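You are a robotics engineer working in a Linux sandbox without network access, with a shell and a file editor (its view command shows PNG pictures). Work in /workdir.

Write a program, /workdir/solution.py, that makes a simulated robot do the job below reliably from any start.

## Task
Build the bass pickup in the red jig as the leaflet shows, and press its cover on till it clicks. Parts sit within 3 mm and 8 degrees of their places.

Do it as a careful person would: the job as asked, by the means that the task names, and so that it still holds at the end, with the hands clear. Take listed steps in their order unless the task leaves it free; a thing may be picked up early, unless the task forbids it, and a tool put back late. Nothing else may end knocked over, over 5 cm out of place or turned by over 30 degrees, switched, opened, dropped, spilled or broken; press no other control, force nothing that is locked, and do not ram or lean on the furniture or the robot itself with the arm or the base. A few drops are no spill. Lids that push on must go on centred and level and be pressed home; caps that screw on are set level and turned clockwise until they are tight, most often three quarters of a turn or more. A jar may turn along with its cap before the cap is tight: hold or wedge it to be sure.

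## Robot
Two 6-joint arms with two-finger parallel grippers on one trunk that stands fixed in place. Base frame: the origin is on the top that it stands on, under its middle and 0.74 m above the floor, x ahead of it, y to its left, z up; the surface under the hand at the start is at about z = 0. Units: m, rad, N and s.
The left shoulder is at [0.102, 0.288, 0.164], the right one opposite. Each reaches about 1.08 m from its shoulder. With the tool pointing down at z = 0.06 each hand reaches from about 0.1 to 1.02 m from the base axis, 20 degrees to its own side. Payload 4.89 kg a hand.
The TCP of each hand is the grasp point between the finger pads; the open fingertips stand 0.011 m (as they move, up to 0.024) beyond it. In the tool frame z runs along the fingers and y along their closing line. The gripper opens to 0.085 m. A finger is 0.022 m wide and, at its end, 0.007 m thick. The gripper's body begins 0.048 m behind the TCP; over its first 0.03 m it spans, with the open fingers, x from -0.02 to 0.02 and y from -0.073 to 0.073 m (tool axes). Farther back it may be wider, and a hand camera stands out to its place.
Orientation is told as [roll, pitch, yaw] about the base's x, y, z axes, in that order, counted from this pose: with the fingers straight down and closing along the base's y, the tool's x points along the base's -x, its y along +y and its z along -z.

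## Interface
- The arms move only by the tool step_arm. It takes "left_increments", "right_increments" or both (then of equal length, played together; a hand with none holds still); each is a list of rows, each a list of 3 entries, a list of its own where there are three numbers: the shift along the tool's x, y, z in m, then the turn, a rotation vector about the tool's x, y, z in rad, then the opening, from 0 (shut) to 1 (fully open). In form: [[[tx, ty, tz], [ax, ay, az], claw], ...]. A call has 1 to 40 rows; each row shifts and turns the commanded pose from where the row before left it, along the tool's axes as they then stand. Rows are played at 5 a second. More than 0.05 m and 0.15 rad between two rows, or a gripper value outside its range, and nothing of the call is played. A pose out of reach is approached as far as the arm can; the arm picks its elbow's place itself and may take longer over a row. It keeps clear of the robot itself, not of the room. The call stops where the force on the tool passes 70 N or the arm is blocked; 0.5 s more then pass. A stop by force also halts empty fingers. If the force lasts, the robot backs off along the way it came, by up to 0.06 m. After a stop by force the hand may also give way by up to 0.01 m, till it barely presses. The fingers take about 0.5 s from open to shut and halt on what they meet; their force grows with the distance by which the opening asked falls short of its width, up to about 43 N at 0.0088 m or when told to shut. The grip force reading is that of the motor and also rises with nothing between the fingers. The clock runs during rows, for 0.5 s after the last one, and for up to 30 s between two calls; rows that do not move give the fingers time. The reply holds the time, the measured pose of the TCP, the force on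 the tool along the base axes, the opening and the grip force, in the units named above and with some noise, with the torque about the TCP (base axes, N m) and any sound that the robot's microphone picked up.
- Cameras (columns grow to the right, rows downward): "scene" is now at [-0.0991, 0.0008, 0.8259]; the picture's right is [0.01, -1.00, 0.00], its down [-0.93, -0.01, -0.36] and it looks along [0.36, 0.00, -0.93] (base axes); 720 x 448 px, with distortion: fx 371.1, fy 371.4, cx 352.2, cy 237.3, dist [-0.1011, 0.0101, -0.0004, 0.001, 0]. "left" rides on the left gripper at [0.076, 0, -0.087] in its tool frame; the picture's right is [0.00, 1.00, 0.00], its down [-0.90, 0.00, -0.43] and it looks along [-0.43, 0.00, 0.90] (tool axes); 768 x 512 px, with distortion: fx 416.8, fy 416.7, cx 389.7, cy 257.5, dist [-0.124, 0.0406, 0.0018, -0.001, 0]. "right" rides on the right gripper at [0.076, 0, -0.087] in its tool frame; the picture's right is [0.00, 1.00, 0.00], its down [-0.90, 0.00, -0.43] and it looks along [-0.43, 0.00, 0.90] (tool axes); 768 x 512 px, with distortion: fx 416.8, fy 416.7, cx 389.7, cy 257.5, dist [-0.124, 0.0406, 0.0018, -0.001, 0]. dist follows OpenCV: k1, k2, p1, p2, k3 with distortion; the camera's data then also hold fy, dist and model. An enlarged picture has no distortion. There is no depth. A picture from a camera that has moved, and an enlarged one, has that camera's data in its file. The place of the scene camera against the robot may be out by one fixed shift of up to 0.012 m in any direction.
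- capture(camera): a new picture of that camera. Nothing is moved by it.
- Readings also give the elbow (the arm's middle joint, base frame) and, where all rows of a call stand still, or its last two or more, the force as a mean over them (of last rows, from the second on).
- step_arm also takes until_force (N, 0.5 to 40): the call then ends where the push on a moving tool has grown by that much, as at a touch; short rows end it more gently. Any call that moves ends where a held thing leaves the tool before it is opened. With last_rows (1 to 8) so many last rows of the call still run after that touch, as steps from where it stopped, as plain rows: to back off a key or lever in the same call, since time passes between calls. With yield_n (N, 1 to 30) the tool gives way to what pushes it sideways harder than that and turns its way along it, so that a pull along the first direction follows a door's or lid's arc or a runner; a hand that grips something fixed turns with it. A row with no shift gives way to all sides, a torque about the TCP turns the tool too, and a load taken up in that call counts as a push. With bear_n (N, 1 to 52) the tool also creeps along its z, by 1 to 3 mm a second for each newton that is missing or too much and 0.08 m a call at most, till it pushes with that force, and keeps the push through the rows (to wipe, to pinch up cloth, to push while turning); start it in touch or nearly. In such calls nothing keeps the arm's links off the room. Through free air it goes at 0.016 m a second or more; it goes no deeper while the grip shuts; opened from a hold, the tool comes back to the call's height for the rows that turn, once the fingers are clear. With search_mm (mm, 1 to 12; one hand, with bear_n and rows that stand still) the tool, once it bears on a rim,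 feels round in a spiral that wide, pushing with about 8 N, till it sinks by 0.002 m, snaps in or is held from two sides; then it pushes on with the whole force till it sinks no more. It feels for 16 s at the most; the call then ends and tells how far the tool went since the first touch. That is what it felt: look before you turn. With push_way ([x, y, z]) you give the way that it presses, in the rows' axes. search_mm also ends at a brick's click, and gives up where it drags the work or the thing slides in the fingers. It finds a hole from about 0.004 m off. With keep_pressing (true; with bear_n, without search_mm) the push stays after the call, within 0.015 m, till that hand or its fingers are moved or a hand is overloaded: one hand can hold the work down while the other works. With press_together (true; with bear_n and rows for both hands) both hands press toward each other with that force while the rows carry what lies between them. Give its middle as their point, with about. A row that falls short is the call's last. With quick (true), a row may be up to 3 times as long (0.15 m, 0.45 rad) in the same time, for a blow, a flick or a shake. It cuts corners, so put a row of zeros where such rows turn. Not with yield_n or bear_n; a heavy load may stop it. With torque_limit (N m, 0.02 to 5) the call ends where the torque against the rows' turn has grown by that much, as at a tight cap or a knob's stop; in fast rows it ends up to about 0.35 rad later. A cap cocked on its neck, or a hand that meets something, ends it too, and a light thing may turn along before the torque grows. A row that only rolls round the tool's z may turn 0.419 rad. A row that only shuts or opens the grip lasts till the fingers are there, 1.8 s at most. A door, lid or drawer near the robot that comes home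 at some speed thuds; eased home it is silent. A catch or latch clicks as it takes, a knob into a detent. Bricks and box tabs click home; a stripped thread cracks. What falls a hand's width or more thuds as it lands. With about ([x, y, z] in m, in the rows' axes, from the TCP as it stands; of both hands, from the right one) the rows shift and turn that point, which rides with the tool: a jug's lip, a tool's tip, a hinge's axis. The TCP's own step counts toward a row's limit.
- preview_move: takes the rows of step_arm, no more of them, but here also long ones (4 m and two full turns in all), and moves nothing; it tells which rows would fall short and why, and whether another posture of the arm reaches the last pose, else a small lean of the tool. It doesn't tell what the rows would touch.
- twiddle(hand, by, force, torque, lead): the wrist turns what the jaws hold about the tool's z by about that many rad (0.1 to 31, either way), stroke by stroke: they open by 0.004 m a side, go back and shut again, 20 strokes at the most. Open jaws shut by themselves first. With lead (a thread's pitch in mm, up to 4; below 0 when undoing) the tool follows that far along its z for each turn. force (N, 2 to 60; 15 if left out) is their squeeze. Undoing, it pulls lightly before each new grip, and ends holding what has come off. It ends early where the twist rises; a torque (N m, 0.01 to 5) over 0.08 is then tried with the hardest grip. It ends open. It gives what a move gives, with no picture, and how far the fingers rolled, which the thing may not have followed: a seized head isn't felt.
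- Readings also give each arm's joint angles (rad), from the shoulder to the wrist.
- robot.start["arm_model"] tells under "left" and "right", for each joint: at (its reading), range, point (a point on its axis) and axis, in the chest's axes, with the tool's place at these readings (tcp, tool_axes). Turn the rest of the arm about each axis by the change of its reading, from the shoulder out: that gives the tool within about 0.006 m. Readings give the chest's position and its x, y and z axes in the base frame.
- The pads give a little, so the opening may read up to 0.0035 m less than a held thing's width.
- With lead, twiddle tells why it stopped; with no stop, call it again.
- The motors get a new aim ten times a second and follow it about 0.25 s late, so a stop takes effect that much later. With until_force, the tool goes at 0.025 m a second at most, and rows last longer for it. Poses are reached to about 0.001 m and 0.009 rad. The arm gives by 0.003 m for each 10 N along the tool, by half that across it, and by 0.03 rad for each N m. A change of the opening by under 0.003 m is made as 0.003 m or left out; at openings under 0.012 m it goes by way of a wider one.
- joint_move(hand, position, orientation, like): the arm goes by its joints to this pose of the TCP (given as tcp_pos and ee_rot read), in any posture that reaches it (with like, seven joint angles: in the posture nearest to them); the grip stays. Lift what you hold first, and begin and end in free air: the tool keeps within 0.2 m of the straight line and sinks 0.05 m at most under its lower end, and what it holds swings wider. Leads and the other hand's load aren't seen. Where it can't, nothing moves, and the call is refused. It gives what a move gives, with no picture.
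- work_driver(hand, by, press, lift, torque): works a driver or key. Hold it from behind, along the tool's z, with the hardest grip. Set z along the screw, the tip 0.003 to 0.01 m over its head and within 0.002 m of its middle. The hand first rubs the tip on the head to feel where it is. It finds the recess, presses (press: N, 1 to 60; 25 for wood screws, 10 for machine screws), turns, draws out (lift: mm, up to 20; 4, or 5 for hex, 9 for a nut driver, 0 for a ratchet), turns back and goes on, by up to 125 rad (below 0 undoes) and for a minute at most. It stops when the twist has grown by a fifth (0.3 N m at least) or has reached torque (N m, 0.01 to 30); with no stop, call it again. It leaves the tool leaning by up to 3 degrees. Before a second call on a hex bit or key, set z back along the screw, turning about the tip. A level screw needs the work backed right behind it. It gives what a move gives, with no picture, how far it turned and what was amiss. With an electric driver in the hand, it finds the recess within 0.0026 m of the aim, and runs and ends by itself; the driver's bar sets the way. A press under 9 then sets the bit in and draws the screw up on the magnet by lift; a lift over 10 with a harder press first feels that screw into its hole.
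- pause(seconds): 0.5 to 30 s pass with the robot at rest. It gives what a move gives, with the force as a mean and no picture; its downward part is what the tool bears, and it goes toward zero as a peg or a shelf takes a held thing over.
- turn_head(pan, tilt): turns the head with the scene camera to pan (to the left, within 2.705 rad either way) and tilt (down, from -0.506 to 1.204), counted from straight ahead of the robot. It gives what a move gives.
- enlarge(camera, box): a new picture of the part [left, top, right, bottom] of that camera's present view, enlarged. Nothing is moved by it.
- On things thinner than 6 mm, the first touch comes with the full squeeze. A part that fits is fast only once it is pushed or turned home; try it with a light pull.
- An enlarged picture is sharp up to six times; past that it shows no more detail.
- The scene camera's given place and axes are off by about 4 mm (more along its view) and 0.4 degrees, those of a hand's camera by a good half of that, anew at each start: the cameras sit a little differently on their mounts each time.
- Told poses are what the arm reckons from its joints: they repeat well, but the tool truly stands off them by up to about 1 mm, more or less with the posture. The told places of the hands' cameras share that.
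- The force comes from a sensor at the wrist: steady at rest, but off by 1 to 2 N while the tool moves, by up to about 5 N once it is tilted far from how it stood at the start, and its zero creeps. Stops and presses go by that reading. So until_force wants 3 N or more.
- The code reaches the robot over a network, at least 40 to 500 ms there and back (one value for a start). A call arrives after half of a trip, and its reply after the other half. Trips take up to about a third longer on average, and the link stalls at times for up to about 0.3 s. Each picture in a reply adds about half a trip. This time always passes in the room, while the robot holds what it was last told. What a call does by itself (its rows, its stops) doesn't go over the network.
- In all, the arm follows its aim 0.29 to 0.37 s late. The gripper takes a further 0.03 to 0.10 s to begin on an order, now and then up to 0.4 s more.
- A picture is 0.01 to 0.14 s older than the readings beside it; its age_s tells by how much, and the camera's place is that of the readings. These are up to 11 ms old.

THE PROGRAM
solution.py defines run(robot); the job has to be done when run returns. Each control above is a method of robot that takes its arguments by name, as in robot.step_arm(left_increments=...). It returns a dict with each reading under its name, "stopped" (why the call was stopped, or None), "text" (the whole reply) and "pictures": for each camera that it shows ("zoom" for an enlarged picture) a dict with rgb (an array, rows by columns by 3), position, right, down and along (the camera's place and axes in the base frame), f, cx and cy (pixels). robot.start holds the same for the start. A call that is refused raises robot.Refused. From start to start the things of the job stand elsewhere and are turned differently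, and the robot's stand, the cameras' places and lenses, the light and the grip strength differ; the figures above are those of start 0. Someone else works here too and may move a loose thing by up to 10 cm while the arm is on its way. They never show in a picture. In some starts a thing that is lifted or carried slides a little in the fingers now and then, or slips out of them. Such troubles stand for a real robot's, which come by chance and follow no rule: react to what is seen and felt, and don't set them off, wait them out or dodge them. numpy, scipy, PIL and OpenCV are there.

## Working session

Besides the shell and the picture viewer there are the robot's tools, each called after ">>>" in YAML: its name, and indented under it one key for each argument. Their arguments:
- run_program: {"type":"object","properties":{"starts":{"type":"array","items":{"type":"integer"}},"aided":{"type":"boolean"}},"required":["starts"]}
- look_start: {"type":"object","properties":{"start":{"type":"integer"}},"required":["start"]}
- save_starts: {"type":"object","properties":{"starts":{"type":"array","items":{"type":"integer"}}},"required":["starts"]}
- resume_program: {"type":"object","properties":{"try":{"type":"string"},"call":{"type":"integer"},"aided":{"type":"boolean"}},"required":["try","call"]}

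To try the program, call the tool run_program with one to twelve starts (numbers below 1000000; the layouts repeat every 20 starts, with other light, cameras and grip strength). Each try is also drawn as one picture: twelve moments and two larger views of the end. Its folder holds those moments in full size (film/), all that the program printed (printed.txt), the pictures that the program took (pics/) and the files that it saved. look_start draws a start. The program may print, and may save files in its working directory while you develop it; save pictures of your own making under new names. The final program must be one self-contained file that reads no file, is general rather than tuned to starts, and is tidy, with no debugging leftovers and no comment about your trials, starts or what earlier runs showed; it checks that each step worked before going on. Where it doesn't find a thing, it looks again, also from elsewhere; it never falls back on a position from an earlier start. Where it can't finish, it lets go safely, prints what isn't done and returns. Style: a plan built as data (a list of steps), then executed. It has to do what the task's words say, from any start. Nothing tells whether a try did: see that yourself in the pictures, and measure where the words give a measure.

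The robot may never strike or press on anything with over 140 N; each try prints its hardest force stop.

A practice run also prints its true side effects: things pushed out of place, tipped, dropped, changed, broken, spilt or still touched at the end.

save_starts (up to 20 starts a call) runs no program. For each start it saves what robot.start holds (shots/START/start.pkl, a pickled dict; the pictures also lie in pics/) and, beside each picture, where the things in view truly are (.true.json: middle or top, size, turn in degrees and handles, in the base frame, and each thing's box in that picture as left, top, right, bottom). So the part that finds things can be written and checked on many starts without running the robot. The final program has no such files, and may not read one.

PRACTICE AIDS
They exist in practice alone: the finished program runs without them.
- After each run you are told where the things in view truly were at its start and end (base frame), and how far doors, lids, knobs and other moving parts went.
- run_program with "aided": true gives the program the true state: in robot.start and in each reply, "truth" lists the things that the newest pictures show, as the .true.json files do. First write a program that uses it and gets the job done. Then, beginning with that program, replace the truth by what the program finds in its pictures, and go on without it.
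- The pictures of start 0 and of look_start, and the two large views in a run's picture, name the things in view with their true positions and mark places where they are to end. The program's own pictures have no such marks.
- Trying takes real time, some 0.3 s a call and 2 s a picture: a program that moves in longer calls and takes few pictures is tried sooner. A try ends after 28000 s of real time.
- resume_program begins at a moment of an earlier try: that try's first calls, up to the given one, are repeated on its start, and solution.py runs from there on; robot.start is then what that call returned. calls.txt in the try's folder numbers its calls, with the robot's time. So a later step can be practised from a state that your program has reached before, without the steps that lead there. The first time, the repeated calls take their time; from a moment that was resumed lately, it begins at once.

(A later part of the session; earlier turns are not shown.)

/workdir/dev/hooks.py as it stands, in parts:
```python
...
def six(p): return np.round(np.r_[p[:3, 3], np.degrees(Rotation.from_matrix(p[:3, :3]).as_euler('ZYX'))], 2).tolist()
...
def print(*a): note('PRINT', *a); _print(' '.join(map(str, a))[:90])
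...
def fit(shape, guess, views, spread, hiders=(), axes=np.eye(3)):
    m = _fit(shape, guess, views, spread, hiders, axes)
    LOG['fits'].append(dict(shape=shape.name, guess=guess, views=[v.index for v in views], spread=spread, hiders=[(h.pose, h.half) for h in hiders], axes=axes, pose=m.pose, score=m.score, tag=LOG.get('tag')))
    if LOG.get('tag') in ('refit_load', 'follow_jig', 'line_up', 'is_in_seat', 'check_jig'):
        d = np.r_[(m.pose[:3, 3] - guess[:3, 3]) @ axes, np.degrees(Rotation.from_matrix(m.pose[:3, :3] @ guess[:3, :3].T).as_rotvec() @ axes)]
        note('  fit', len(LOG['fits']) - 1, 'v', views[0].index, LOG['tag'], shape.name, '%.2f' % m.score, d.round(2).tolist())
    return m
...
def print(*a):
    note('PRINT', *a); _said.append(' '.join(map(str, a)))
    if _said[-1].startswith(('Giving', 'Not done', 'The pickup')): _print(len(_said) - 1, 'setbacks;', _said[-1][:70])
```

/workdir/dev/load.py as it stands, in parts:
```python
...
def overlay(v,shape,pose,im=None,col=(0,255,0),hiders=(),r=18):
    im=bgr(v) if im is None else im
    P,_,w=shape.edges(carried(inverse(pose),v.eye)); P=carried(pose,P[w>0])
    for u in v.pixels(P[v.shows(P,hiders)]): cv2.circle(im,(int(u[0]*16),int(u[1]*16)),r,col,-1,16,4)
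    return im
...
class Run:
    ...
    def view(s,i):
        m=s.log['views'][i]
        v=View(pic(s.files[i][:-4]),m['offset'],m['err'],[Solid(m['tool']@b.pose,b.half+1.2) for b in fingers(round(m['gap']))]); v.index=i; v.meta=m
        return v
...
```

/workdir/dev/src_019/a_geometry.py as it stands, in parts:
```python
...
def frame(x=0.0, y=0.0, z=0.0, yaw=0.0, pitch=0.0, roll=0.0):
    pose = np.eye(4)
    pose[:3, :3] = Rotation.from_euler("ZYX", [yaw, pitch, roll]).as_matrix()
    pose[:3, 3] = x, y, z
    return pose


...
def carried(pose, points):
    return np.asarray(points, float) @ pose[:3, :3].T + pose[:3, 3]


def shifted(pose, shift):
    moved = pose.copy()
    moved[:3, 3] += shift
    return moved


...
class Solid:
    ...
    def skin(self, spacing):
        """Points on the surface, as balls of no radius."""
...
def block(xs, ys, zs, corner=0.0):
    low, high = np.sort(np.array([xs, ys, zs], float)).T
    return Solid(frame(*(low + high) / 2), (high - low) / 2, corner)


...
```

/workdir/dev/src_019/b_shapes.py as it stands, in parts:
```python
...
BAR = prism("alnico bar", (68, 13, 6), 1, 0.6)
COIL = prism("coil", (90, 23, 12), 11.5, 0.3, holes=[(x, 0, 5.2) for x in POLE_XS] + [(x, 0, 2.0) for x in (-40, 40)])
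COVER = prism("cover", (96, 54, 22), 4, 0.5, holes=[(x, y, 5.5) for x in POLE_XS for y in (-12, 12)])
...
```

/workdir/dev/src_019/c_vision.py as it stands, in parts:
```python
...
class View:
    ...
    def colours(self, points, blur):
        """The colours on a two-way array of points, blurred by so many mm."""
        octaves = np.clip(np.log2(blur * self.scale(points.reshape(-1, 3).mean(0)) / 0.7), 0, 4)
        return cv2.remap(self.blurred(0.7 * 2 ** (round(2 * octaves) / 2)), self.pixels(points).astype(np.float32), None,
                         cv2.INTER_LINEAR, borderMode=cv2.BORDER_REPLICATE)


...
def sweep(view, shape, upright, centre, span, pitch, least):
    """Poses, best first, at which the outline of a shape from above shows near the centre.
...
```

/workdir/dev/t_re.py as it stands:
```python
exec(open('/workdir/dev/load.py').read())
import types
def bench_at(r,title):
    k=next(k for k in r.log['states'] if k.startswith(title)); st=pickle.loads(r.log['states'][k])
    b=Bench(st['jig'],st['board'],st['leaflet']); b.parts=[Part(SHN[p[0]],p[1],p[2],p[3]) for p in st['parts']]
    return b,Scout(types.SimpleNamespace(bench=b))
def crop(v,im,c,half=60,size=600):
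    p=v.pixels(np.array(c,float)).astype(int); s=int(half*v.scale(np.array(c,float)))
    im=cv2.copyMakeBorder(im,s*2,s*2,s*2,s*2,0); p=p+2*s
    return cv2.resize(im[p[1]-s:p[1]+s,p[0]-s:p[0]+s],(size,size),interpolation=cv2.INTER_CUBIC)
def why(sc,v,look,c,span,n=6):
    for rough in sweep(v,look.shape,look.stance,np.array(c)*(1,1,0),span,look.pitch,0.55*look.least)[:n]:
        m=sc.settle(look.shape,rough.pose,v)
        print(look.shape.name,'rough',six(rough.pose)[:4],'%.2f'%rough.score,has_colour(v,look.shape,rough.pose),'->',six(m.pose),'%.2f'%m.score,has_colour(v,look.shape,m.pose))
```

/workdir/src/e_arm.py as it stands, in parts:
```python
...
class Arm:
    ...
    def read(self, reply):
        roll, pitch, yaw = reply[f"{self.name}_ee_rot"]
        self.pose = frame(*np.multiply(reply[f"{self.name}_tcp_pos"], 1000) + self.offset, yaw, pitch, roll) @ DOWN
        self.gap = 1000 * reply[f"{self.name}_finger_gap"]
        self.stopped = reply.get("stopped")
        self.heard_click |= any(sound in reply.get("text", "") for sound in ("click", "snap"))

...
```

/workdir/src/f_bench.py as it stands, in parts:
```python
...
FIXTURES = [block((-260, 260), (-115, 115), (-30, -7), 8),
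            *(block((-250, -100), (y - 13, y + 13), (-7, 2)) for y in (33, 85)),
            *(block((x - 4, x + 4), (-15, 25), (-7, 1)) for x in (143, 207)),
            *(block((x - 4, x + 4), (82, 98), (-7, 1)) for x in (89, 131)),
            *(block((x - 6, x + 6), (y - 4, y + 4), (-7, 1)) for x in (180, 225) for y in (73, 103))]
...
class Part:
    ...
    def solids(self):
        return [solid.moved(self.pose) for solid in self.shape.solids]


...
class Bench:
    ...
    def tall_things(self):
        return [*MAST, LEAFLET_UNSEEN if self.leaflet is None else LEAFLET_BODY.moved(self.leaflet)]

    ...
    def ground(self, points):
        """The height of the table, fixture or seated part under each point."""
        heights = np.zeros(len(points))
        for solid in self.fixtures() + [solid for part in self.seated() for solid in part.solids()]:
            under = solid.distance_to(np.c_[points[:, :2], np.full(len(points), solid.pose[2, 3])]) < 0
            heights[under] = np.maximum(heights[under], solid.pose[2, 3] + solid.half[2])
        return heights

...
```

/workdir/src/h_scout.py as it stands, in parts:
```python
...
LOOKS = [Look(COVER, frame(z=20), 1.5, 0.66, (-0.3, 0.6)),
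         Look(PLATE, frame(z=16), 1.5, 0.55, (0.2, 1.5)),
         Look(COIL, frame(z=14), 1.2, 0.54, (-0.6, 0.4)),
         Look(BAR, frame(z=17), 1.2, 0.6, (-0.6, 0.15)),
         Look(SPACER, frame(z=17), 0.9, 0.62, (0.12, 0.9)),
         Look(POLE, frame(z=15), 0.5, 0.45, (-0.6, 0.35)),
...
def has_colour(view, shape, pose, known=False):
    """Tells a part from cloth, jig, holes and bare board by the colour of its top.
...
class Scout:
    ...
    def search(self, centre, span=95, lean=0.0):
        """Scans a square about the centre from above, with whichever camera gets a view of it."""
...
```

View /workdir/dev/m.png

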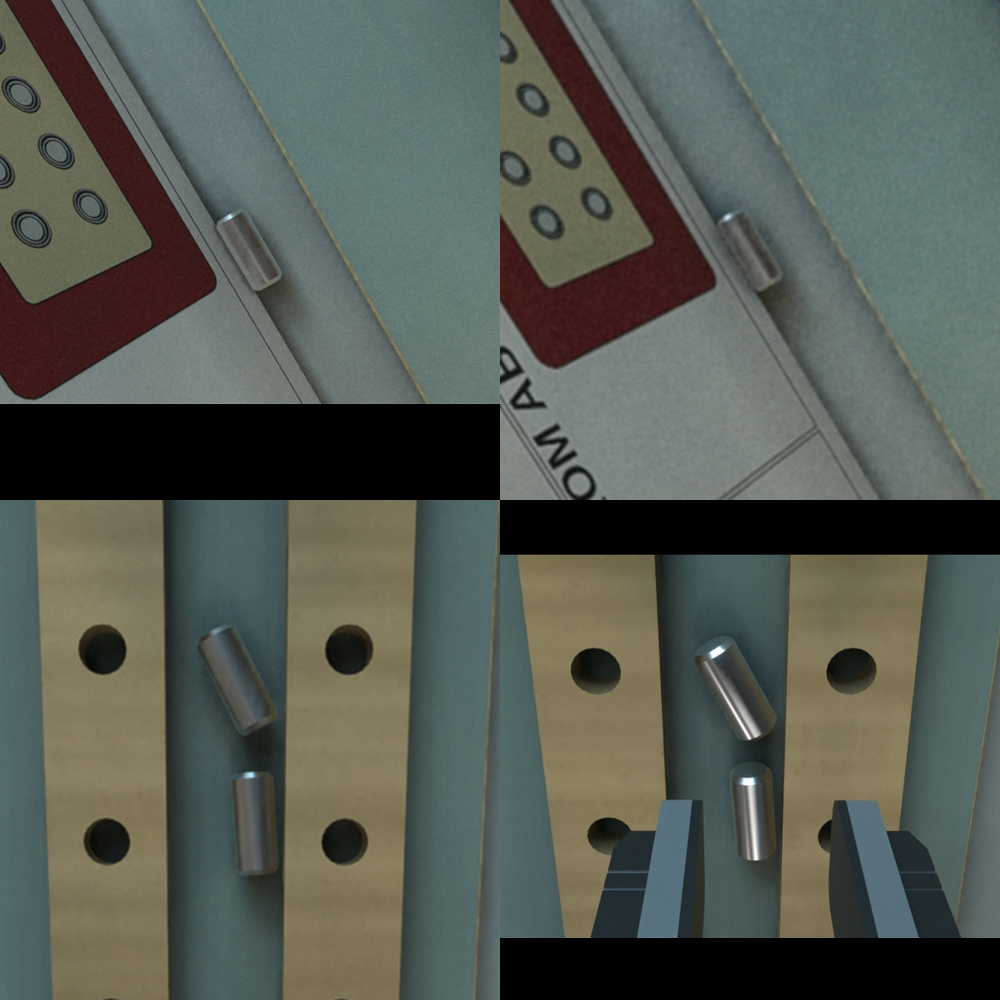

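```bash
cd /workdir; python3 - <<'E'
import glob,collections,re
C=collections.Counter(); n=0
for f in sorted(glob.glob('runs/0[12]*_start*/notes.txt')):
    if f[5:8] in ('020','021','022'): continue
    L=open(f).read().split('\n')
    if not any('STEP' in l for l in L): continue
    n+=1
    for i,l in enumerate(L):
        m=re.search(r'(\w+) SETBACK the (.*) slipped out',l)
        if m and 'slipped' not in L[i-1] and not any('INJECT' in x for x in L[max(i-4,0):i]): C[m[2],m[1]]+=1
print(n,sum(C.values())); print(sorted(C.items()))
E
cat src/c_vision.py
```

```text
42 16
[(('alnico bar', 'fetch'), 1), (('baseplate', 'take'), 1), (('coil', 'fetch'), 2), (('coil', 'take'), 1), (('cover', 'fetch'), 1), (('pole piece', 'fetch'), 3), (('pole piece', 'set_down'), 2), (('pole piece', 'take'), 4), (('spacer', 'fetch'), 1)]


# ---------------------------------------------------------------- seeing

class View:
    """An enlarged picture of a hand camera, and what stands in front of its lens."""

    def __init__(self, picture, offset, lens_error, blinds):
        self.told = frame(*np.multiply(picture["position"], 1000) + offset)
        self.told[:3, :3] = Rotation.from_matrix(np.c_[picture["right"], picture["down"], picture["along"]]).as_matrix()
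        self.pose, self.blinds = self.told @ lens_error, blinds
        self.focal, self.centre = picture["f"], np.array([picture["cx"], picture["cy"]])
        self.image = np.sqrt(np.asarray(picture["rgb"], np.float32)[..., :3] + 8)
        self.noise = np.median(np.linalg.norm(self.blurred(0.7) - self.blurred(2.8), axis=2))

    @lru_cache(maxsize=12)
    def blurred(self, pixels):
        return cv2.GaussianBlur(self.image, (0, 0), pixels)

    @property
    def eye(self):
        return self.pose[:3, 3]

    def pixels(self, points):
        seen = (points - self.eye) @ self.pose[:3, :3]
        return seen[..., :2] / np.maximum(seen[..., 2:], 1.0) * self.focal + self.centre

    def scale(self, point):
        """Pixels per mm at a point."""
        return self.focal / max((point - self.eye) @ self.pose[:3, 2], 1.0)

    def shows(self, points, hiders=()):
        pixels = self.pixels(points)
        shown = (pixels > 4).all(-1) & (pixels < np.array(self.image.shape[1::-1]) - 5).all(-1)
        for solid in (*self.blinds, *hiders):
            shown &= ~solid.hides(self.eye, points)
        return shown

    def colours(self, points, blur):
        """The colours on a two-way array of points, blurred by so many mm."""
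        octaves = np.clip(np.log2(blur * self.scale(points.reshape(-1, 3).mean(0)) / 0.7), 0, 4)
        return cv2.remap(self.blurred(0.7 * 2 ** (round(2 * octaves) / 2)), self.pixels(points).astype(np.float32), None,
                         cv2.INTER_LINEAR, borderMode=cv2.BORDER_REPLICATE)


@dataclass
class Edges:
    """Model edge points, and the offsets and strengths of the picture's edges across each."""
    points: np.ndarray
    normals: np.ndarray
    weights: np.ndarray
    offsets: np.ndarray
    strengths: np.ndarray

    def support(self, shifts, width):
        return self.strengths * np.exp(-0.5 * ((shifts[..., None] - self.offsets) / width) ** 2)

    def nearest(self, shifts, width):
        """The offset of the edge that suits each shifted point best, and how well it does."""
        support = self.support(shifts, width)
        return self.offsets[np.arange(len(shifts)), support.argmax(1)], support.max(1)


def edges_in(view, shape, pose, reach, hiders):
    points, tangents, weights = shape.edges(carried(inverse(pose), view.eye))
    points, tangents = carried(pose, points), tangents @ pose[:3, :3].T
    normals = np.cross(unit(points - view.eye), tangents)
    usable = view.shows(points, hiders) & (np.linalg.norm(normals, axis=1) > 0.25) & (weights > 0)
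    if not usable.any():
        return np.zeros((0, 3)), np.zeros((0, 3)), np.zeros(0), np.zeros((0, 4)), np.zeros((0, 4))
    points, tangents, normals = points[usable], tangents[usable], unit(normals[usable])
    step = max(0.5 / view.scale(pose[:3, 3]), 0.08, reach / 40)
    across = step * np.arange(-int(reach / step) - 3, int(reach / step) + 4)
    lines = points[:, None] + normals[:, None] * across[:, None]
    aside = tangents[:, None] * 3 * step
    grid = np.concatenate([lines - aside, lines, lines + aside])
    fine, soft = (view.colours(grid, blur * step).reshape(3, len(points), -1, 3) for blur in (1.4, 7))

    def rise(strips):
        profile = strips.mean(0)
        return np.linalg.norm(profile[:, 3:] - profile[:, :-3] + profile[:, 2:-1] - profile[:, 1:-2], axis=2)

    slope = np.minimum(rise(fine), 1.25 * rise(fine - soft))
    slant = np.linalg.norm(fine[2] - soft[2] - fine[0] + soft[0], axis=2)[:, 2:-3]
    before, peak, after = slope[:, :-2], slope[:, 1:-1], slope[:, 2:]
    contrast = np.maximum(peak - 0.5 * slant, 0) * ((peak >= before) & (peak > after))
    faint = 0.1 + 3 * view.noise * min(1.0, 0.8 / (step * view.scale(pose[:3, 3])))
    strengths = contrast ** 2 / (contrast ** 2 + faint ** 2) * (0.6 + 0.4 * contrast / (contrast.max(1, keepdims=True) + 1e-6))
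    offsets = across[2:-3] + step * (0.5 + 0.5 * (before - after) / np.minimum(before - 2 * peak + after, -1e-6))
    best = np.argsort(-strengths, axis=1)[:, :4]
    return points, normals, weights[usable], np.take_along_axis(offsets, best, 1), np.take_along_axis(strengths, best, 1)


def edges_of(views, shape, pose, reach, hiders=()):
    return Edges(*map(np.concatenate, zip(*(edges_in(view, shape, pose, reach, hiders) for view in views))))


@dataclass
class Match:
    """Where a shape fits, and the share of its visible edges that the pictures bear out."""
    pose: np.ndarray
    score: float


def best_guess(edges, levers, spread, width):
    """A broad random search for the twist that lays the most model points on edges."""
    dice = np.random.default_rng(0)
    mean, root = np.zeros(6), np.diag(spread)
    for blur in np.geomspace(max(width, 0.3 * np.abs(levers * spread).sum(1).mean()), width, 9):
        twists = mean + dice.standard_normal((260, 6)) @ root.T
        twists[0] = mean
        merit = edges.support(twists @ levers.T, blur).max(2) @ edges.weights / edges.weights.sum()
        elite = twists[np.argsort(0.006 * ((twists / spread) ** 2).sum(1) - merit)[:26]]
        mean, root = elite.mean(0), np.linalg.cholesky(1.2 * np.cov(elite.T) + np.diag(0.01 * spread) ** 2)
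    return mean


def fit(shape, guess, views, spread, hiders=(), axes=np.eye(3)):
    """Lays a shape's edges on the pictures. The spread tells how far the guess may be out,
    along and about the given axes."""
    spread, twist = np.array(spread, float), np.zeros(6)
    grain = max(0.2, 0.75 / np.mean([view.scale(guess[:3, 3]) for view in views]))
    first_reach = np.clip(2.5 * spread[:3].max() + 1.5 * spread[3:].max() * shape.half.max(), 5 * grain, 14)

    def posed():
        pose = shifted(guess, axes @ twist[:3])
        pose[:3, :3] = Rotation.from_rotvec(axes @ twist[3:]).as_matrix() @ guess[:3, :3]
        return pose

    for stage, reach in enumerate((first_reach, 8 * grain, 4 * grain)):
        pose = posed()
        edges = edges_of(views, shape, pose, reach, hiders)
        if edges.weights.sum() < 10:
            return Match(guess, 0.0)
        levers = np.c_[edges.normals @ axes, np.cross(edges.points - pose[:3, 3], edges.normals) @ axes]
        step = best_guess(edges, levers, spread, 1.5 * grain) if stage == 0 else np.zeros(6)
        for _ in range(5):
            offsets, support = edges.nearest(levers @ step, grain * (1.0 if stage == 2 else 1.5))
            trust = support * edges.weights * 6 * len(views) / (edges.weights.sum() * grain ** 2 / 4)
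            step = np.linalg.solve(levers.T * trust @ levers + np.diag(spread ** -2.0),
                                   levers.T * trust @ offsets - twist / spread ** 2)
        twist += step
    return Match(posed(), edges.nearest(levers @ step, 1.3 * grain)[1] @ edges.weights / edges.weights.sum())


def lens_error_from(views, poses):
    """How a camera sits off its told place, and where a level thing is that was fitted in each view."""
    sightings = [(view.told, inverse(view.pose) @ pose) for view, pose in zip(views, poses)]

    def misfit(unknown):
        error, pose = twisted(unknown[:6]), frame(*unknown[6:])
        gaps = [twist_of(inverse(pose) @ told @ error @ seen) / (0.25, 0.25, 0.4, 0.006, 0.006, 0.002)
                for told, seen in sightings]
        return np.concatenate(gaps + [unknown[:6] / (1.5, 1.5, 1.5, 0.003, 0.003, 0.003)])

    start = np.r_[np.zeros(6), poses[0][:3, 3], yaw_of(poses[0])]
    solved = least_squares(misfit, start, x_scale=[1, 1, 1, 0.01, 0.01, 0.01, 1, 1, 1, 0.01]).x
    return twisted(solved[:6]), frame(*solved[6:])


def edge_field(fine, soft, faint):
    """The directions of the sharp edges in a picture, as doubled angles of length up to one."""
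    plain, crisp = (cv2.Sobel(image, cv2.CV_32F, 1, 0) + 1j * cv2.Sobel(image, cv2.CV_32F, 0, 1) for image in (fine, fine - soft))
    energy = (np.abs(crisp) ** 2).sum(2) + 1e-9
    strength = np.minimum(energy, (np.abs(plain) ** 2).sum(2))
    return (crisp ** 2).sum(2) / energy * strength / (strength + faint ** 2)


def plan_of(view, centre, span, pitch):
    """Points on a level square about the centre, and the edge field there."""
    run = 4 * pitch * np.ceil(span / pitch / 4)
    run = np.arange(-run, run - pitch / 2, pitch)
    points = centre + np.stack([*np.meshgrid(run, run), np.zeros((len(run), len(run)))], -1)
    shown = cv2.erode(np.kron(view.shows(points[::4, ::4]), np.ones((4, 4), np.uint8)), np.ones((5, 5)))
    return points, shown * edge_field(view.colours(points, 0.5 * pitch), view.colours(points, 3 * pitch), 0.3 + 6 * view.noise)


def sweep(view, shape, upright, centre, span, pitch, least):
    """Poses, best first, at which the outline of a shape from above shows near the centre.

    The shape stands as in the pose upright, turned by any angle.
    """
    places, tangents, weights = shape.edges(carried(inverse(upright), (0.01, 0, 1e4)))
    places, tangents = carried(upright, places), tangents @ upright[:3, :3].T
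    flat = np.abs(tangents[:, 2]) < 0.8
    spots, turns, weights = places[flat, :2] @ (1, 1j), tangents[flat, :2] @ (1, 1j), weights[flat]
    radius, top = np.abs(spots).max(), np.median(places[flat, 2])
    points, field = plan_of(view, centre + (0, 0, top), span + radius + 2, pitch)
    size = fft.next_fast_len(len(points))
    spectrum = fft.fft2(field.astype(np.complex64), (size, size))
    stands_round = shape.is_round and tilt_of(upright) < 0.1
    yaws = np.linspace(0, np.pi, 1 if stands_round else int(2.2 * radius / pitch), endpoint=False)
    best, best_yaw = np.zeros(field.shape), np.zeros(field.shape)
    for yaw in yaws:
        cells = np.round(spots * np.exp(1j * yaw) / pitch)
        stencil = np.zeros((size, size), np.complex64)
        np.add.at(stencil, (cells.imag.astype(int), cells.real.astype(int)),
                  -weights * (turns / np.abs(turns) * np.exp(1j * yaw)) ** 2 / weights.sum())
        merit = fft.ifft2(spectrum * np.conj(fft.fft2(stencil))).real[:len(points), :len(points)]
        best, best_yaw = np.maximum(best, merit), np.where(merit > best, yaw, best_yaw)
    best[np.abs(points[..., :2] - centre[:2]).max(2) > span] = 0
    peaks = (best > least) & (best >= cv2.dilate(best, np.ones((int(8 / pitch) + 1,) * 2)))
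    order = np.argsort(-best[peaks])
    return [Match(frame(x, y, centre[2], yaw) @ upright, merit)
            for (x, y, _), yaw, merit in zip(points[peaks][order], best_yaw[peaks][order], best[peaks][order])]


def leaflet_in(views, expected):
    """Where the foot of the leaflet is; it is sought widely round the expected pose."""
    places, tangents, _ = LEAFLET.edges(np.array([0, 0, 1e4]))
    ends = carried(LEAFLET_LEAN, np.stack([places, places + tangents]))
    feet = np.array(list(itertools.product(range(-70, 71, 5), range(-150, 151, 6), (0,)))) + expected[:3, 3] * (1, 1, 0)
    fields = [np.pad(edge_field(view.blurred(2.0), view.blurred(11.2), 1.2), 1) for view in views]
    trials = []
    for yaw in yaw_of(expected) + np.arange(-0.26, 0.27, 0.02):
        points, merits = carried(frame(yaw=yaw), ends) + feet[:, None, None], np.zeros(len(feet))
        for view, edges in zip(views, fields):
            pixels = view.pixels(points)
            columns, rows = np.clip(pixels[:, 0] + 1.5, 0, np.array(edges.shape[::-1]) - 1).astype(int).transpose(2, 0, 1)
            merits -= (edges[rows, columns] * (unit(pixels[:, 1] - pixels[:, 0]) @ (1, -1j)) ** 2).real.mean(1)
        trials += [(merit, *foot, yaw) for merit, foot in zip(merits, feet)]
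    guesses = [frame(*place) for _, *place in sorted(trials, reverse=True)[:12]]
    best = max((fit(LEAFLET, guess @ LEAFLET_LEAN, views, (3, 3, 1, 0.002, 0.002, 0.01)) for guess in guesses),
               key=lambda match: match.score)
    return Match(levelled(best.pose @ inverse(LEAFLET_LEAN)), best.score)
```

```bash
cd /workdir; export OMP_NUM_THREADS=1 OPENBLAS_NUM_THREADS=1; cat src/a_geometry.py; cat > dev/t_free.py <<'E'
exec(open('/workdir/dev/t_re.py').read())
TIPS=[(0,0),(0.5,0),(-0.5,0),(0,0.3),(0,-0.3),(np.pi/2,0)]
def righted(shape, pose):
    pose = pose if pose[2, 2] >= 0 else pose @ frame(roll=np.pi)
    x, y, z = pose[:3, 2]
    return frame(*pose[:3, 3], np.arctan2(y, x), np.arccos(min(z,1))) if shape.is_round else pose
def loose_fit(b,shape,pose,views,log=False):
    body=shape.solids[0].skin(4)[:,:3]; spots=carried(pose,body); ground=b.ground(spots); sight=views[0].eye-pose[:3,3]
    out=[]
    for z in np.linspace(ground.max(),ground.min(),1+int(np.ptp(ground)/8)):
        for roll,pitch in TIPS:
            g=shifted(pose,sight/sight[2]*(z-spots[:,2].min()+1))@frame(roll=roll,pitch=pitch)
            out.append(fit(shape,g,views,(2.5,2.5,4,0.15,0.1,0.06),b.tall_things(),g[:3,:3]))
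    out.sort(key=lambda m:-m.score)
    if log: print([round(m.score,2) for m in out])
    ms=[fit(shape,righted(shape,m.pose),views,(1.5,1.5,1.5,0.08,0.05,0.03),b.tall_things(),m.pose[:3,:3]) for m in out[:3]]
    return max(ms,key=lambda m:m.score)
def study(b,shape,c,views,span=70):
    res=[]
    for look in (l for l in LOOKS if l.shape is shape):
        for rough in sweep(views[0],shape,look.stance,np.array(c)*(1,1,0),span,look.pitch,0.4*look.least)[:6]:
            t=time.time(); m=loose_fit(b,shape,rough.pose,views); res.append(m)
            print(shape.name,'rough',six(rough.pose)[:4],'%.2f'%rough.score,'->',six(m.pose),'%.2f'%m.score,[bool(has_colour(v,shape,m.pose)) for v in views],'%.1fs'%(time.time()-t))
    return max(res,key=lambda m:m.score)
if __name__=='__main__':
    ims=[]
    for run,step,shape,c,idx in (('023_start64','alnico',BAR,(246,104,14),(54,55,57)),('023_start60','front',COIL,(275,70,30),(58,59)),('023_start60','front',COIL,(275,70,30),(66,67)),('023_start58','cover',COVER,(331,-11,30),(119,118))):
        r=Run('runs/'+run); b,sc=bench_at(r,step); vs=[r.view(i) for i in idx]; m=study(b,shape,c,vs); print()
        ims.append(np.vstack([crop(v,overlay(v,shape,m.pose,r=12),m.pose[:3,3],60,400) for v in (vs[0],vs[-1])]))
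    cv2.imwrite('dev/m.png',np.hstack(ims))
E
python3 dev/t_free.py
```

```text
"""Builds the bass pickup in the red jig, as the leaflet shows, and presses its cover on.

The hand cameras find the jig and the parts by fitting edge models of them. Each grasp and each
path is checked against a model of the bench, and each step is checked by touch and by sight.
Lengths are in mm, angles in rad, and a pose is a 4 x 4 matrix.
"""
import itertools
from contextlib import suppress
from dataclasses import dataclass, field
from functools import lru_cache

import cv2
import numpy as np
from scipy import fft
from scipy.optimize import least_squares
from scipy.spatial import ConvexHull
from scipy.spatial.transform import Rotation


class Setback(Exception):
    """An attempt has failed; the step may be tried again."""


# ---------------------------------------------------------------- geometry

def frame(x=0.0, y=0.0, z=0.0, yaw=0.0, pitch=0.0, roll=0.0):
    pose = np.eye(4)
    pose[:3, :3] = Rotation.from_euler("ZYX", [yaw, pitch, roll]).as_matrix()
    pose[:3, 3] = x, y, z
    return pose


def twisted(twist):
    """The pose given by a shift and a rotation vector."""
    pose = np.eye(4)
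    pose[:3, :3] = Rotation.from_rotvec(twist[3:]).as_matrix()
    pose[:3, 3] = twist[:3]
    return pose


def twist_of(pose):
    return np.r_[pose[:3, 3], Rotation.from_matrix(pose[:3, :3]).as_rotvec()]


def inverse(pose):
    return np.linalg.inv(pose)


def carried(pose, points):
    return np.asarray(points, float) @ pose[:3, :3].T + pose[:3, 3]


def shifted(pose, shift):
    moved = pose.copy()
    moved[:3, 3] += shift
    return moved


def raised(pose, height):
    return shifted(pose, (0, 0, height))


def yaw_of(pose):
    return np.arctan2(pose[1, 0], pose[0, 0])


def tilt_of(pose):
    return np.arccos(np.clip(abs(pose[2, 2]), 0, 1))


def levelled(pose):
    return frame(*pose[:3, 3], yaw=yaw_of(pose))


def distance(a, b):
    return np.linalg.norm(a[:3, 3] - b[:3, 3])


def nearest_of(poses, pose):
    """Of poses at one place, the one that is turned most like this one."""
    return max(poses, key=lambda other: np.trace(other[:3, :3].T @ pose[:3, :3]))


def unit(vectors):
    return vectors / np.maximum(np.linalg.norm(vectors, axis=-1, keepdims=True), 1e-9)


def around(centre, radius):
    """Eight points in turn on a level circle."""
    angles = np.arange(8) * np.pi / 4
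    return centre + radius * np.c_[np.cos(angles), np.sin(angles), 0 * angles]


def line_between(a, b, step, turn=0.13):
    """Poses on the straight way from a to b, without a."""
    twist = twist_of(inverse(a) @ b)
    count = int(np.ceil(max(np.linalg.norm(twist[:3]) / step, np.linalg.norm(twist[3:]) / turn, 1)))
    return [a @ twisted(twist * k / count) for k in range(1, count + 1)]


@dataclass(eq=False)
class Solid:
    """A block about the origin of its pose; its upright edges may be rounded."""
    pose: np.ndarray
    half: np.ndarray
    corner: float = 0.0

    def moved(self, pose):
        return Solid(pose @ self.pose, self.half, self.corner)

    def distance_to(self, points):
        out = np.abs((points - self.pose[:3, 3]) @ self.pose[:3, :3]) - self.half
        x, y, z = out[..., 0] + self.corner, out[..., 1] + self.corner, out[..., 2]
        flat = np.hypot(np.maximum(x, 0), np.maximum(y, 0)) + np.minimum(np.maximum(x, y), 0) - self.corner
        return np.hypot(np.maximum(flat, 0), np.maximum(z, 0)) + np.minimum(np.maximum(flat, z), 0)

    def hides(self, eye, points):
        """Tells for each point whether the block lies between it and the eye."""
        start = (eye - self.pose[:3, 3]) @ self.pose[:3, :3]
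        way = (points - eye) @ self.pose[:3, :3] + 1e-9
        a, b = (-self.half - start) / way, (self.half - start) / way
        enters, leaves = np.minimum(a, b).max(-1), np.maximum(a, b).min(-1)
        return (enters < leaves) & (enters < 0.99) & (leaves > 0)

    def skin(self, spacing):
        """Points on the surface, as balls of no radius."""
        axes = [np.linspace(-h, h, int(np.ceil(2 * h / spacing)) + 1) for h in self.half]
        points = np.stack(np.meshgrid(*axes), -1).reshape(-1, 3)
        points = points[(np.abs(points) > self.half - 1e-6).any(1)]
        core = np.clip(points[:, :2], self.corner - self.half[:2], self.half[:2] - self.corner)
        beyond = points[:, :2] - core
        points[:, :2] = core + unit(beyond) * np.minimum(np.linalg.norm(beyond, axis=1), self.corner)[:, None]
        return np.c_[carried(self.pose, points), np.zeros(len(points))]


def block(xs, ys, zs, corner=0.0):
    low, high = np.sort(np.array([xs, ys, zs], float)).T
    return Solid(frame(*(low + high) / 2), (high - low) / 2, corner)


def strut(a, b, width, thickness):
    """A block from point a to point b of the y-z plane."""
    (ya, za), (yb, zb) = a, b
    pose = frame(0, (ya + yb) / 2, (za + zb) / 2, roll=np.arctan2(zb - za, yb - ya))
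    return Solid(pose, np.array([width, np.hypot(yb - ya, zb - za) + thickness, thickness]) / 2)


def clearance(balls, solids, enough=40.0):
    """The least distance between the balls (x, y, z, radius) and the solids."""
    balls = balls.reshape(-1, 4)
    low, high = (balls[:, :3] - balls[:, 3:]).min(0), (balls[:, :3] + balls[:, 3:]).max(0)
    least = enough
    for solid in solids:
        span = np.abs(solid.pose[:3, :3]) @ solid.half + max(least, 0)
        if (solid.pose[:3, 3] + span > low).all() and (solid.pose[:3, 3] - span < high).all():
            least = min(least, (solid.distance_to(balls[:, :3]) - balls[:, 3]).min())
    return least
alnico bar rough [247.2  102.8   17.    78.39] 0.70 -> [247.57 103.61  12.05  79.33   0.04   0.23] 0.71 [True, True, True] 1.2s
alnico bar rough [294.   74.   17.   92.9] 0.54 -> [291.61  74.51  20.23  90.06   0.25  -0.4 ] 0.43 [False, False, False] 1.2s
alnico bar rough [235.2  100.4   17.    81.29] 0.50 -> [243.06 104.43   8.49  79.32   0.06 -75.39] 0.48 [True, True, True] 1.1s
alnico bar rough [312.   38.   17.   92.9] 0.50 -> [309.93  39.13  22.36  90.49  -0.48 -15.95] 0.58 [False, False, False] 0.5s
alnico bar rough [204.   52.4  17.   92.9] 0.45 -> [216.42  47.38   2.2   89.86  -0.03 -78.63] 0.58 [True, False, True] 0.6s
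alnico bar rough [315.6 100.4  17.  177.1] 0.44 -> [ 321.42  106.35   15.96 -179.5    -0.36   86.55] 0.62 [False, False, False] 0.9s

coil rough [277.4   66.4   14.   109.76] 0.60 -> [278.91  67.16  39.07 108.52  12.19 -17.3 ] 0.78 [True, True] 0.7s
coil rough [271.4   84.4   14.   109.76] 0.39 -> [280.62  84.11  40.33 108.47   0.75  85.51] 0.60 [True, True] 1.4s
coil rough [265.4   65.2   14.    85.61] 0.38 -> [268.79  65.78  26.74  90.2   -5.86  -4.1 ] 0.32 [True, True] 1.6s
coil rough [301.4  80.8  14.   92.2] 0.37 -> [303.71  84.    22.15  90.9   -4.48  84.61] 0.71 [False, False] 1.1s
coil rough [301.4  96.4  14.   90. ] 0.36 -> [302.95  96.75  23.32  91.16  -6.    87.22] 0.72 [False, True] 1.0s
coil rough [283.4   47.2   14.   107.56] 0.36 -> [290.35  54.01  41.41 108.82  -0.1   87.41] 0.54 [False, False] 2.2s

coil rough [270.2   79.6   14.    98.78] 0.57 -> [272.74  80.56  36.59  98.03   6.17 -30.8 ] 0.74 [True, True] 1.5s
coil rough [294.2  80.8  14.   92.2] 0.46 -> [295.31  83.32  37.42  87.74  -0.51  87.53] 0.44 [False, False] 0.6s
coil rough [266.6  100.    14.    98.78] 0.44 -> [269.99  99.8   33.58  98.27   5.32 -28.16] 0.41 [True, True] 1.4s
coil rough [261.8   82.    14.    81.22] 0.40 -> [256.88  83.41  45.4   87.52  -1.15 -84.68] 0.41 [False, False] 1.3s
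coil rough [272.6   60.4   14.    96.59] 0.39 -> [272.36  63.76  43.88  98.68   6.38 -67.5 ] 0.26 [True, True] 2.3s
coil rough [267.8   89.2   14.    98.78] 0.39 -> [271.19  91.81  34.23  98.05   5.75 -28.24] 0.39 [True, True] 1.4s

cover rough [331. -17.  20.  90.] 0.66 -> [331.49 -14.43  43.96  89.15 -10.28   0.22] 0.75 [True, True] 2.0s
cover rough [331.  -36.5  20.   90. ] 0.48 -> [331.2  -32.54  41.02  89.1  -12.24   0.42] 0.50 [True, True] 3.2s
cover rough [331.    2.5  20.   90. ] 0.40 -> [331.94   4.81  48.45  89.24 -13.96  -0.68] 0.54 [True, True] 2.0s
cover rough [355. -17.  20.  90.] 0.31 -> [351.13 -17.02  20.02  88.15  -1.94  84.29] 0.76 [False, True] 3.0s
cover rough [307. -17.  20.  90.] 0.29 -> [315.54 -15.85  33.69  90.25   0.3  -36.08] 0.37 [True, True] 3.2s
cover rough [331.  -54.5  20.   90. ] 0.27 -> [331.   -51.25  36.87  89.09 -11.82  -0.27] 0.40 [True, True] 3.2s
```

View /workdir/dev/m.png

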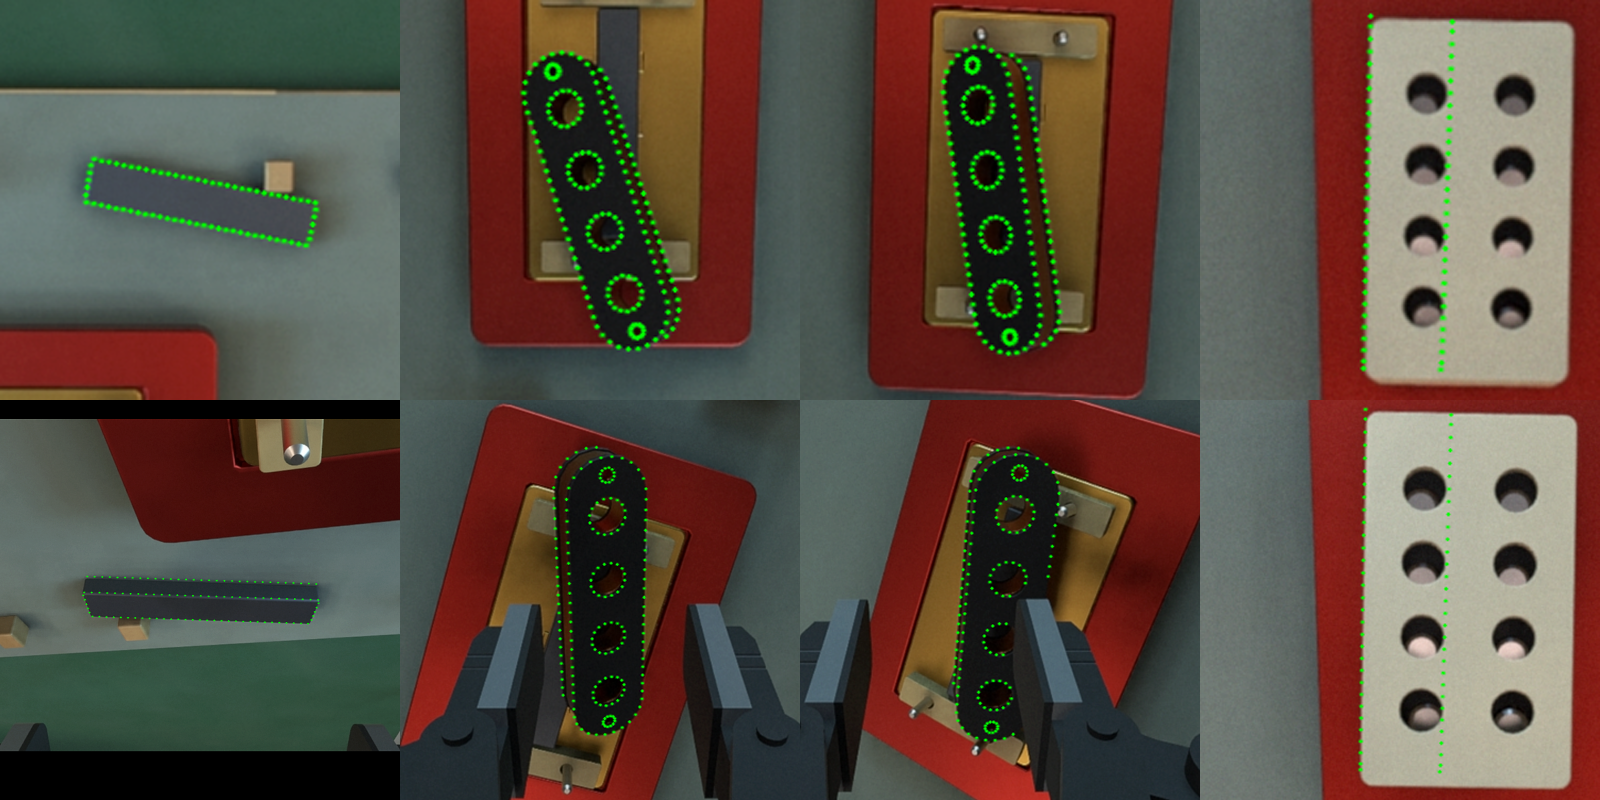

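```bash
cd /workdir; export OMP_NUM_THREADS=1 OPENBLAS_NUM_THREADS=1; cat > dev/t1.py <<'E'
exec(open('/workdir/dev/t_re.py').read())
ims=[]
for run in ('019_start40','019_start41','019_start43','019_start47','019_start48','023_start64'):
    r=Run('runs/'+run); b,sc=bench_at(r,'base'); n=pickle.loads(r.log['states']['baseplate into the jig'])['n']
    c=carried(b.board,(160,70,1))
    idx=[i for i,m in enumerate(r.log['views']) if m['tag']=='search']
    vs=sorted(idx,key=lambda i:np.linalg.norm((r.log['views'][i]['told'][:2,3]-c[:2])))
    v=r.view(vs[0]); X,Y=np.meshgrid(np.arange(70,245,1/3),np.arange(-25,115,1/3))
    P=carried(b.board,np.stack([X,Y,0*X+1],-1)); im=np.clip(v.colours(P,0.1)**2-8,0,255).astype(np.uint8)[...,::-1].copy()
    for s in FIXTURES[3:]:
        lo=((s.pose[:2,3]-s.half[:2]-(70,-25))*3).astype(int); hi=((s.pose[:2,3]+s.half[:2]-(70,-25))*3).astype(int); cv2.rectangle(im,tuple(map(int,lo)),tuple(map(int,hi)),(0,255,0),1)
    ims.append(im)
cv2.imwrite('dev/m.png',np.vstack([np.hstack(ims[:3]),np.hstack(ims[3:])]))
E
python3 dev/t1.py
```

```text
(no output)
```

View /workdir/dev/m.png

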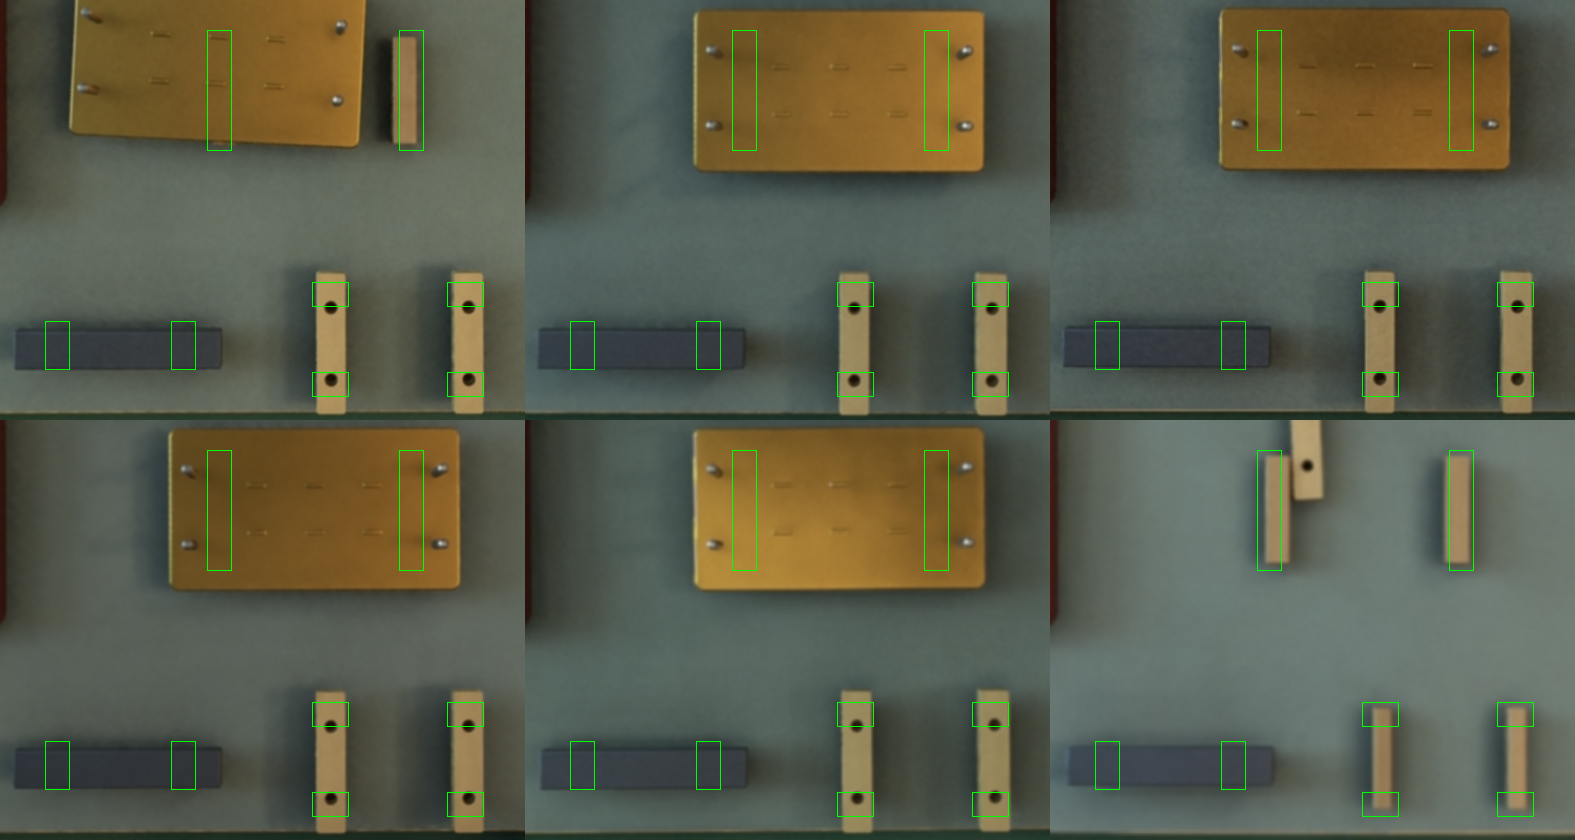

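```bash
cd /workdir; export OMP_NUM_THREADS=1 OPENBLAS_NUM_THREADS=1; cat > dev/t1.py <<'E'
exec(open('/workdir/dev/t_re.py').read())
ims=[]
FX=[*(block((x - 4, x + 4), (-13, 23), (-7, 1)) for x in (145, 205)),*(block((x - 4, x + 4), (86, 94), (-7, 1)) for x in (88, 132)),*(block((x - 3, x + 3), (71, 105), (-7, 1)) for x in (180, 225))]
for run,first in (('023_start58',119),('023_start61',130),('023_start67',140),('023_start56',130)):
    r=Run('runs/'+run); b,sc=bench_at(r,'base')
    c=carried(b.board,(160,70,1))
    idx=[i for i,m in enumerate(r.log['views']) if m['tag']=='search' and i>first]
    vs=sorted(idx,key=lambda i:np.linalg.norm((r.log['views'][i]['told'][:2,3]-c[:2])))
    v=r.view(vs[0]); X,Y=np.meshgrid(np.arange(70,245,1/4),np.arange(-25,115,1/4))
    P=carried(b.board,np.stack([X,Y,0*X+1],-1)); im=np.clip(v.colours(P,0.1)**2-8,0,255).astype(np.uint8)[...,::-1].copy()
    for s in FX:
        lo=((s.pose[:2,3]-s.half[:2]-(70,-25))*4).astype(int); hi=((s.pose[:2,3]+s.half[:2]-(70,-25))*4).astype(int); cv2.rectangle(im,tuple(map(int,lo)),tuple(map(int,hi)),(0,255,0),1)
    ims.append(im)
cv2.imwrite('dev/m.png',np.vstack([np.hstack(ims[:2]),np.hstack(ims[2:])]))
E
python3 dev/t1.py
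```

```text
(no output)
```

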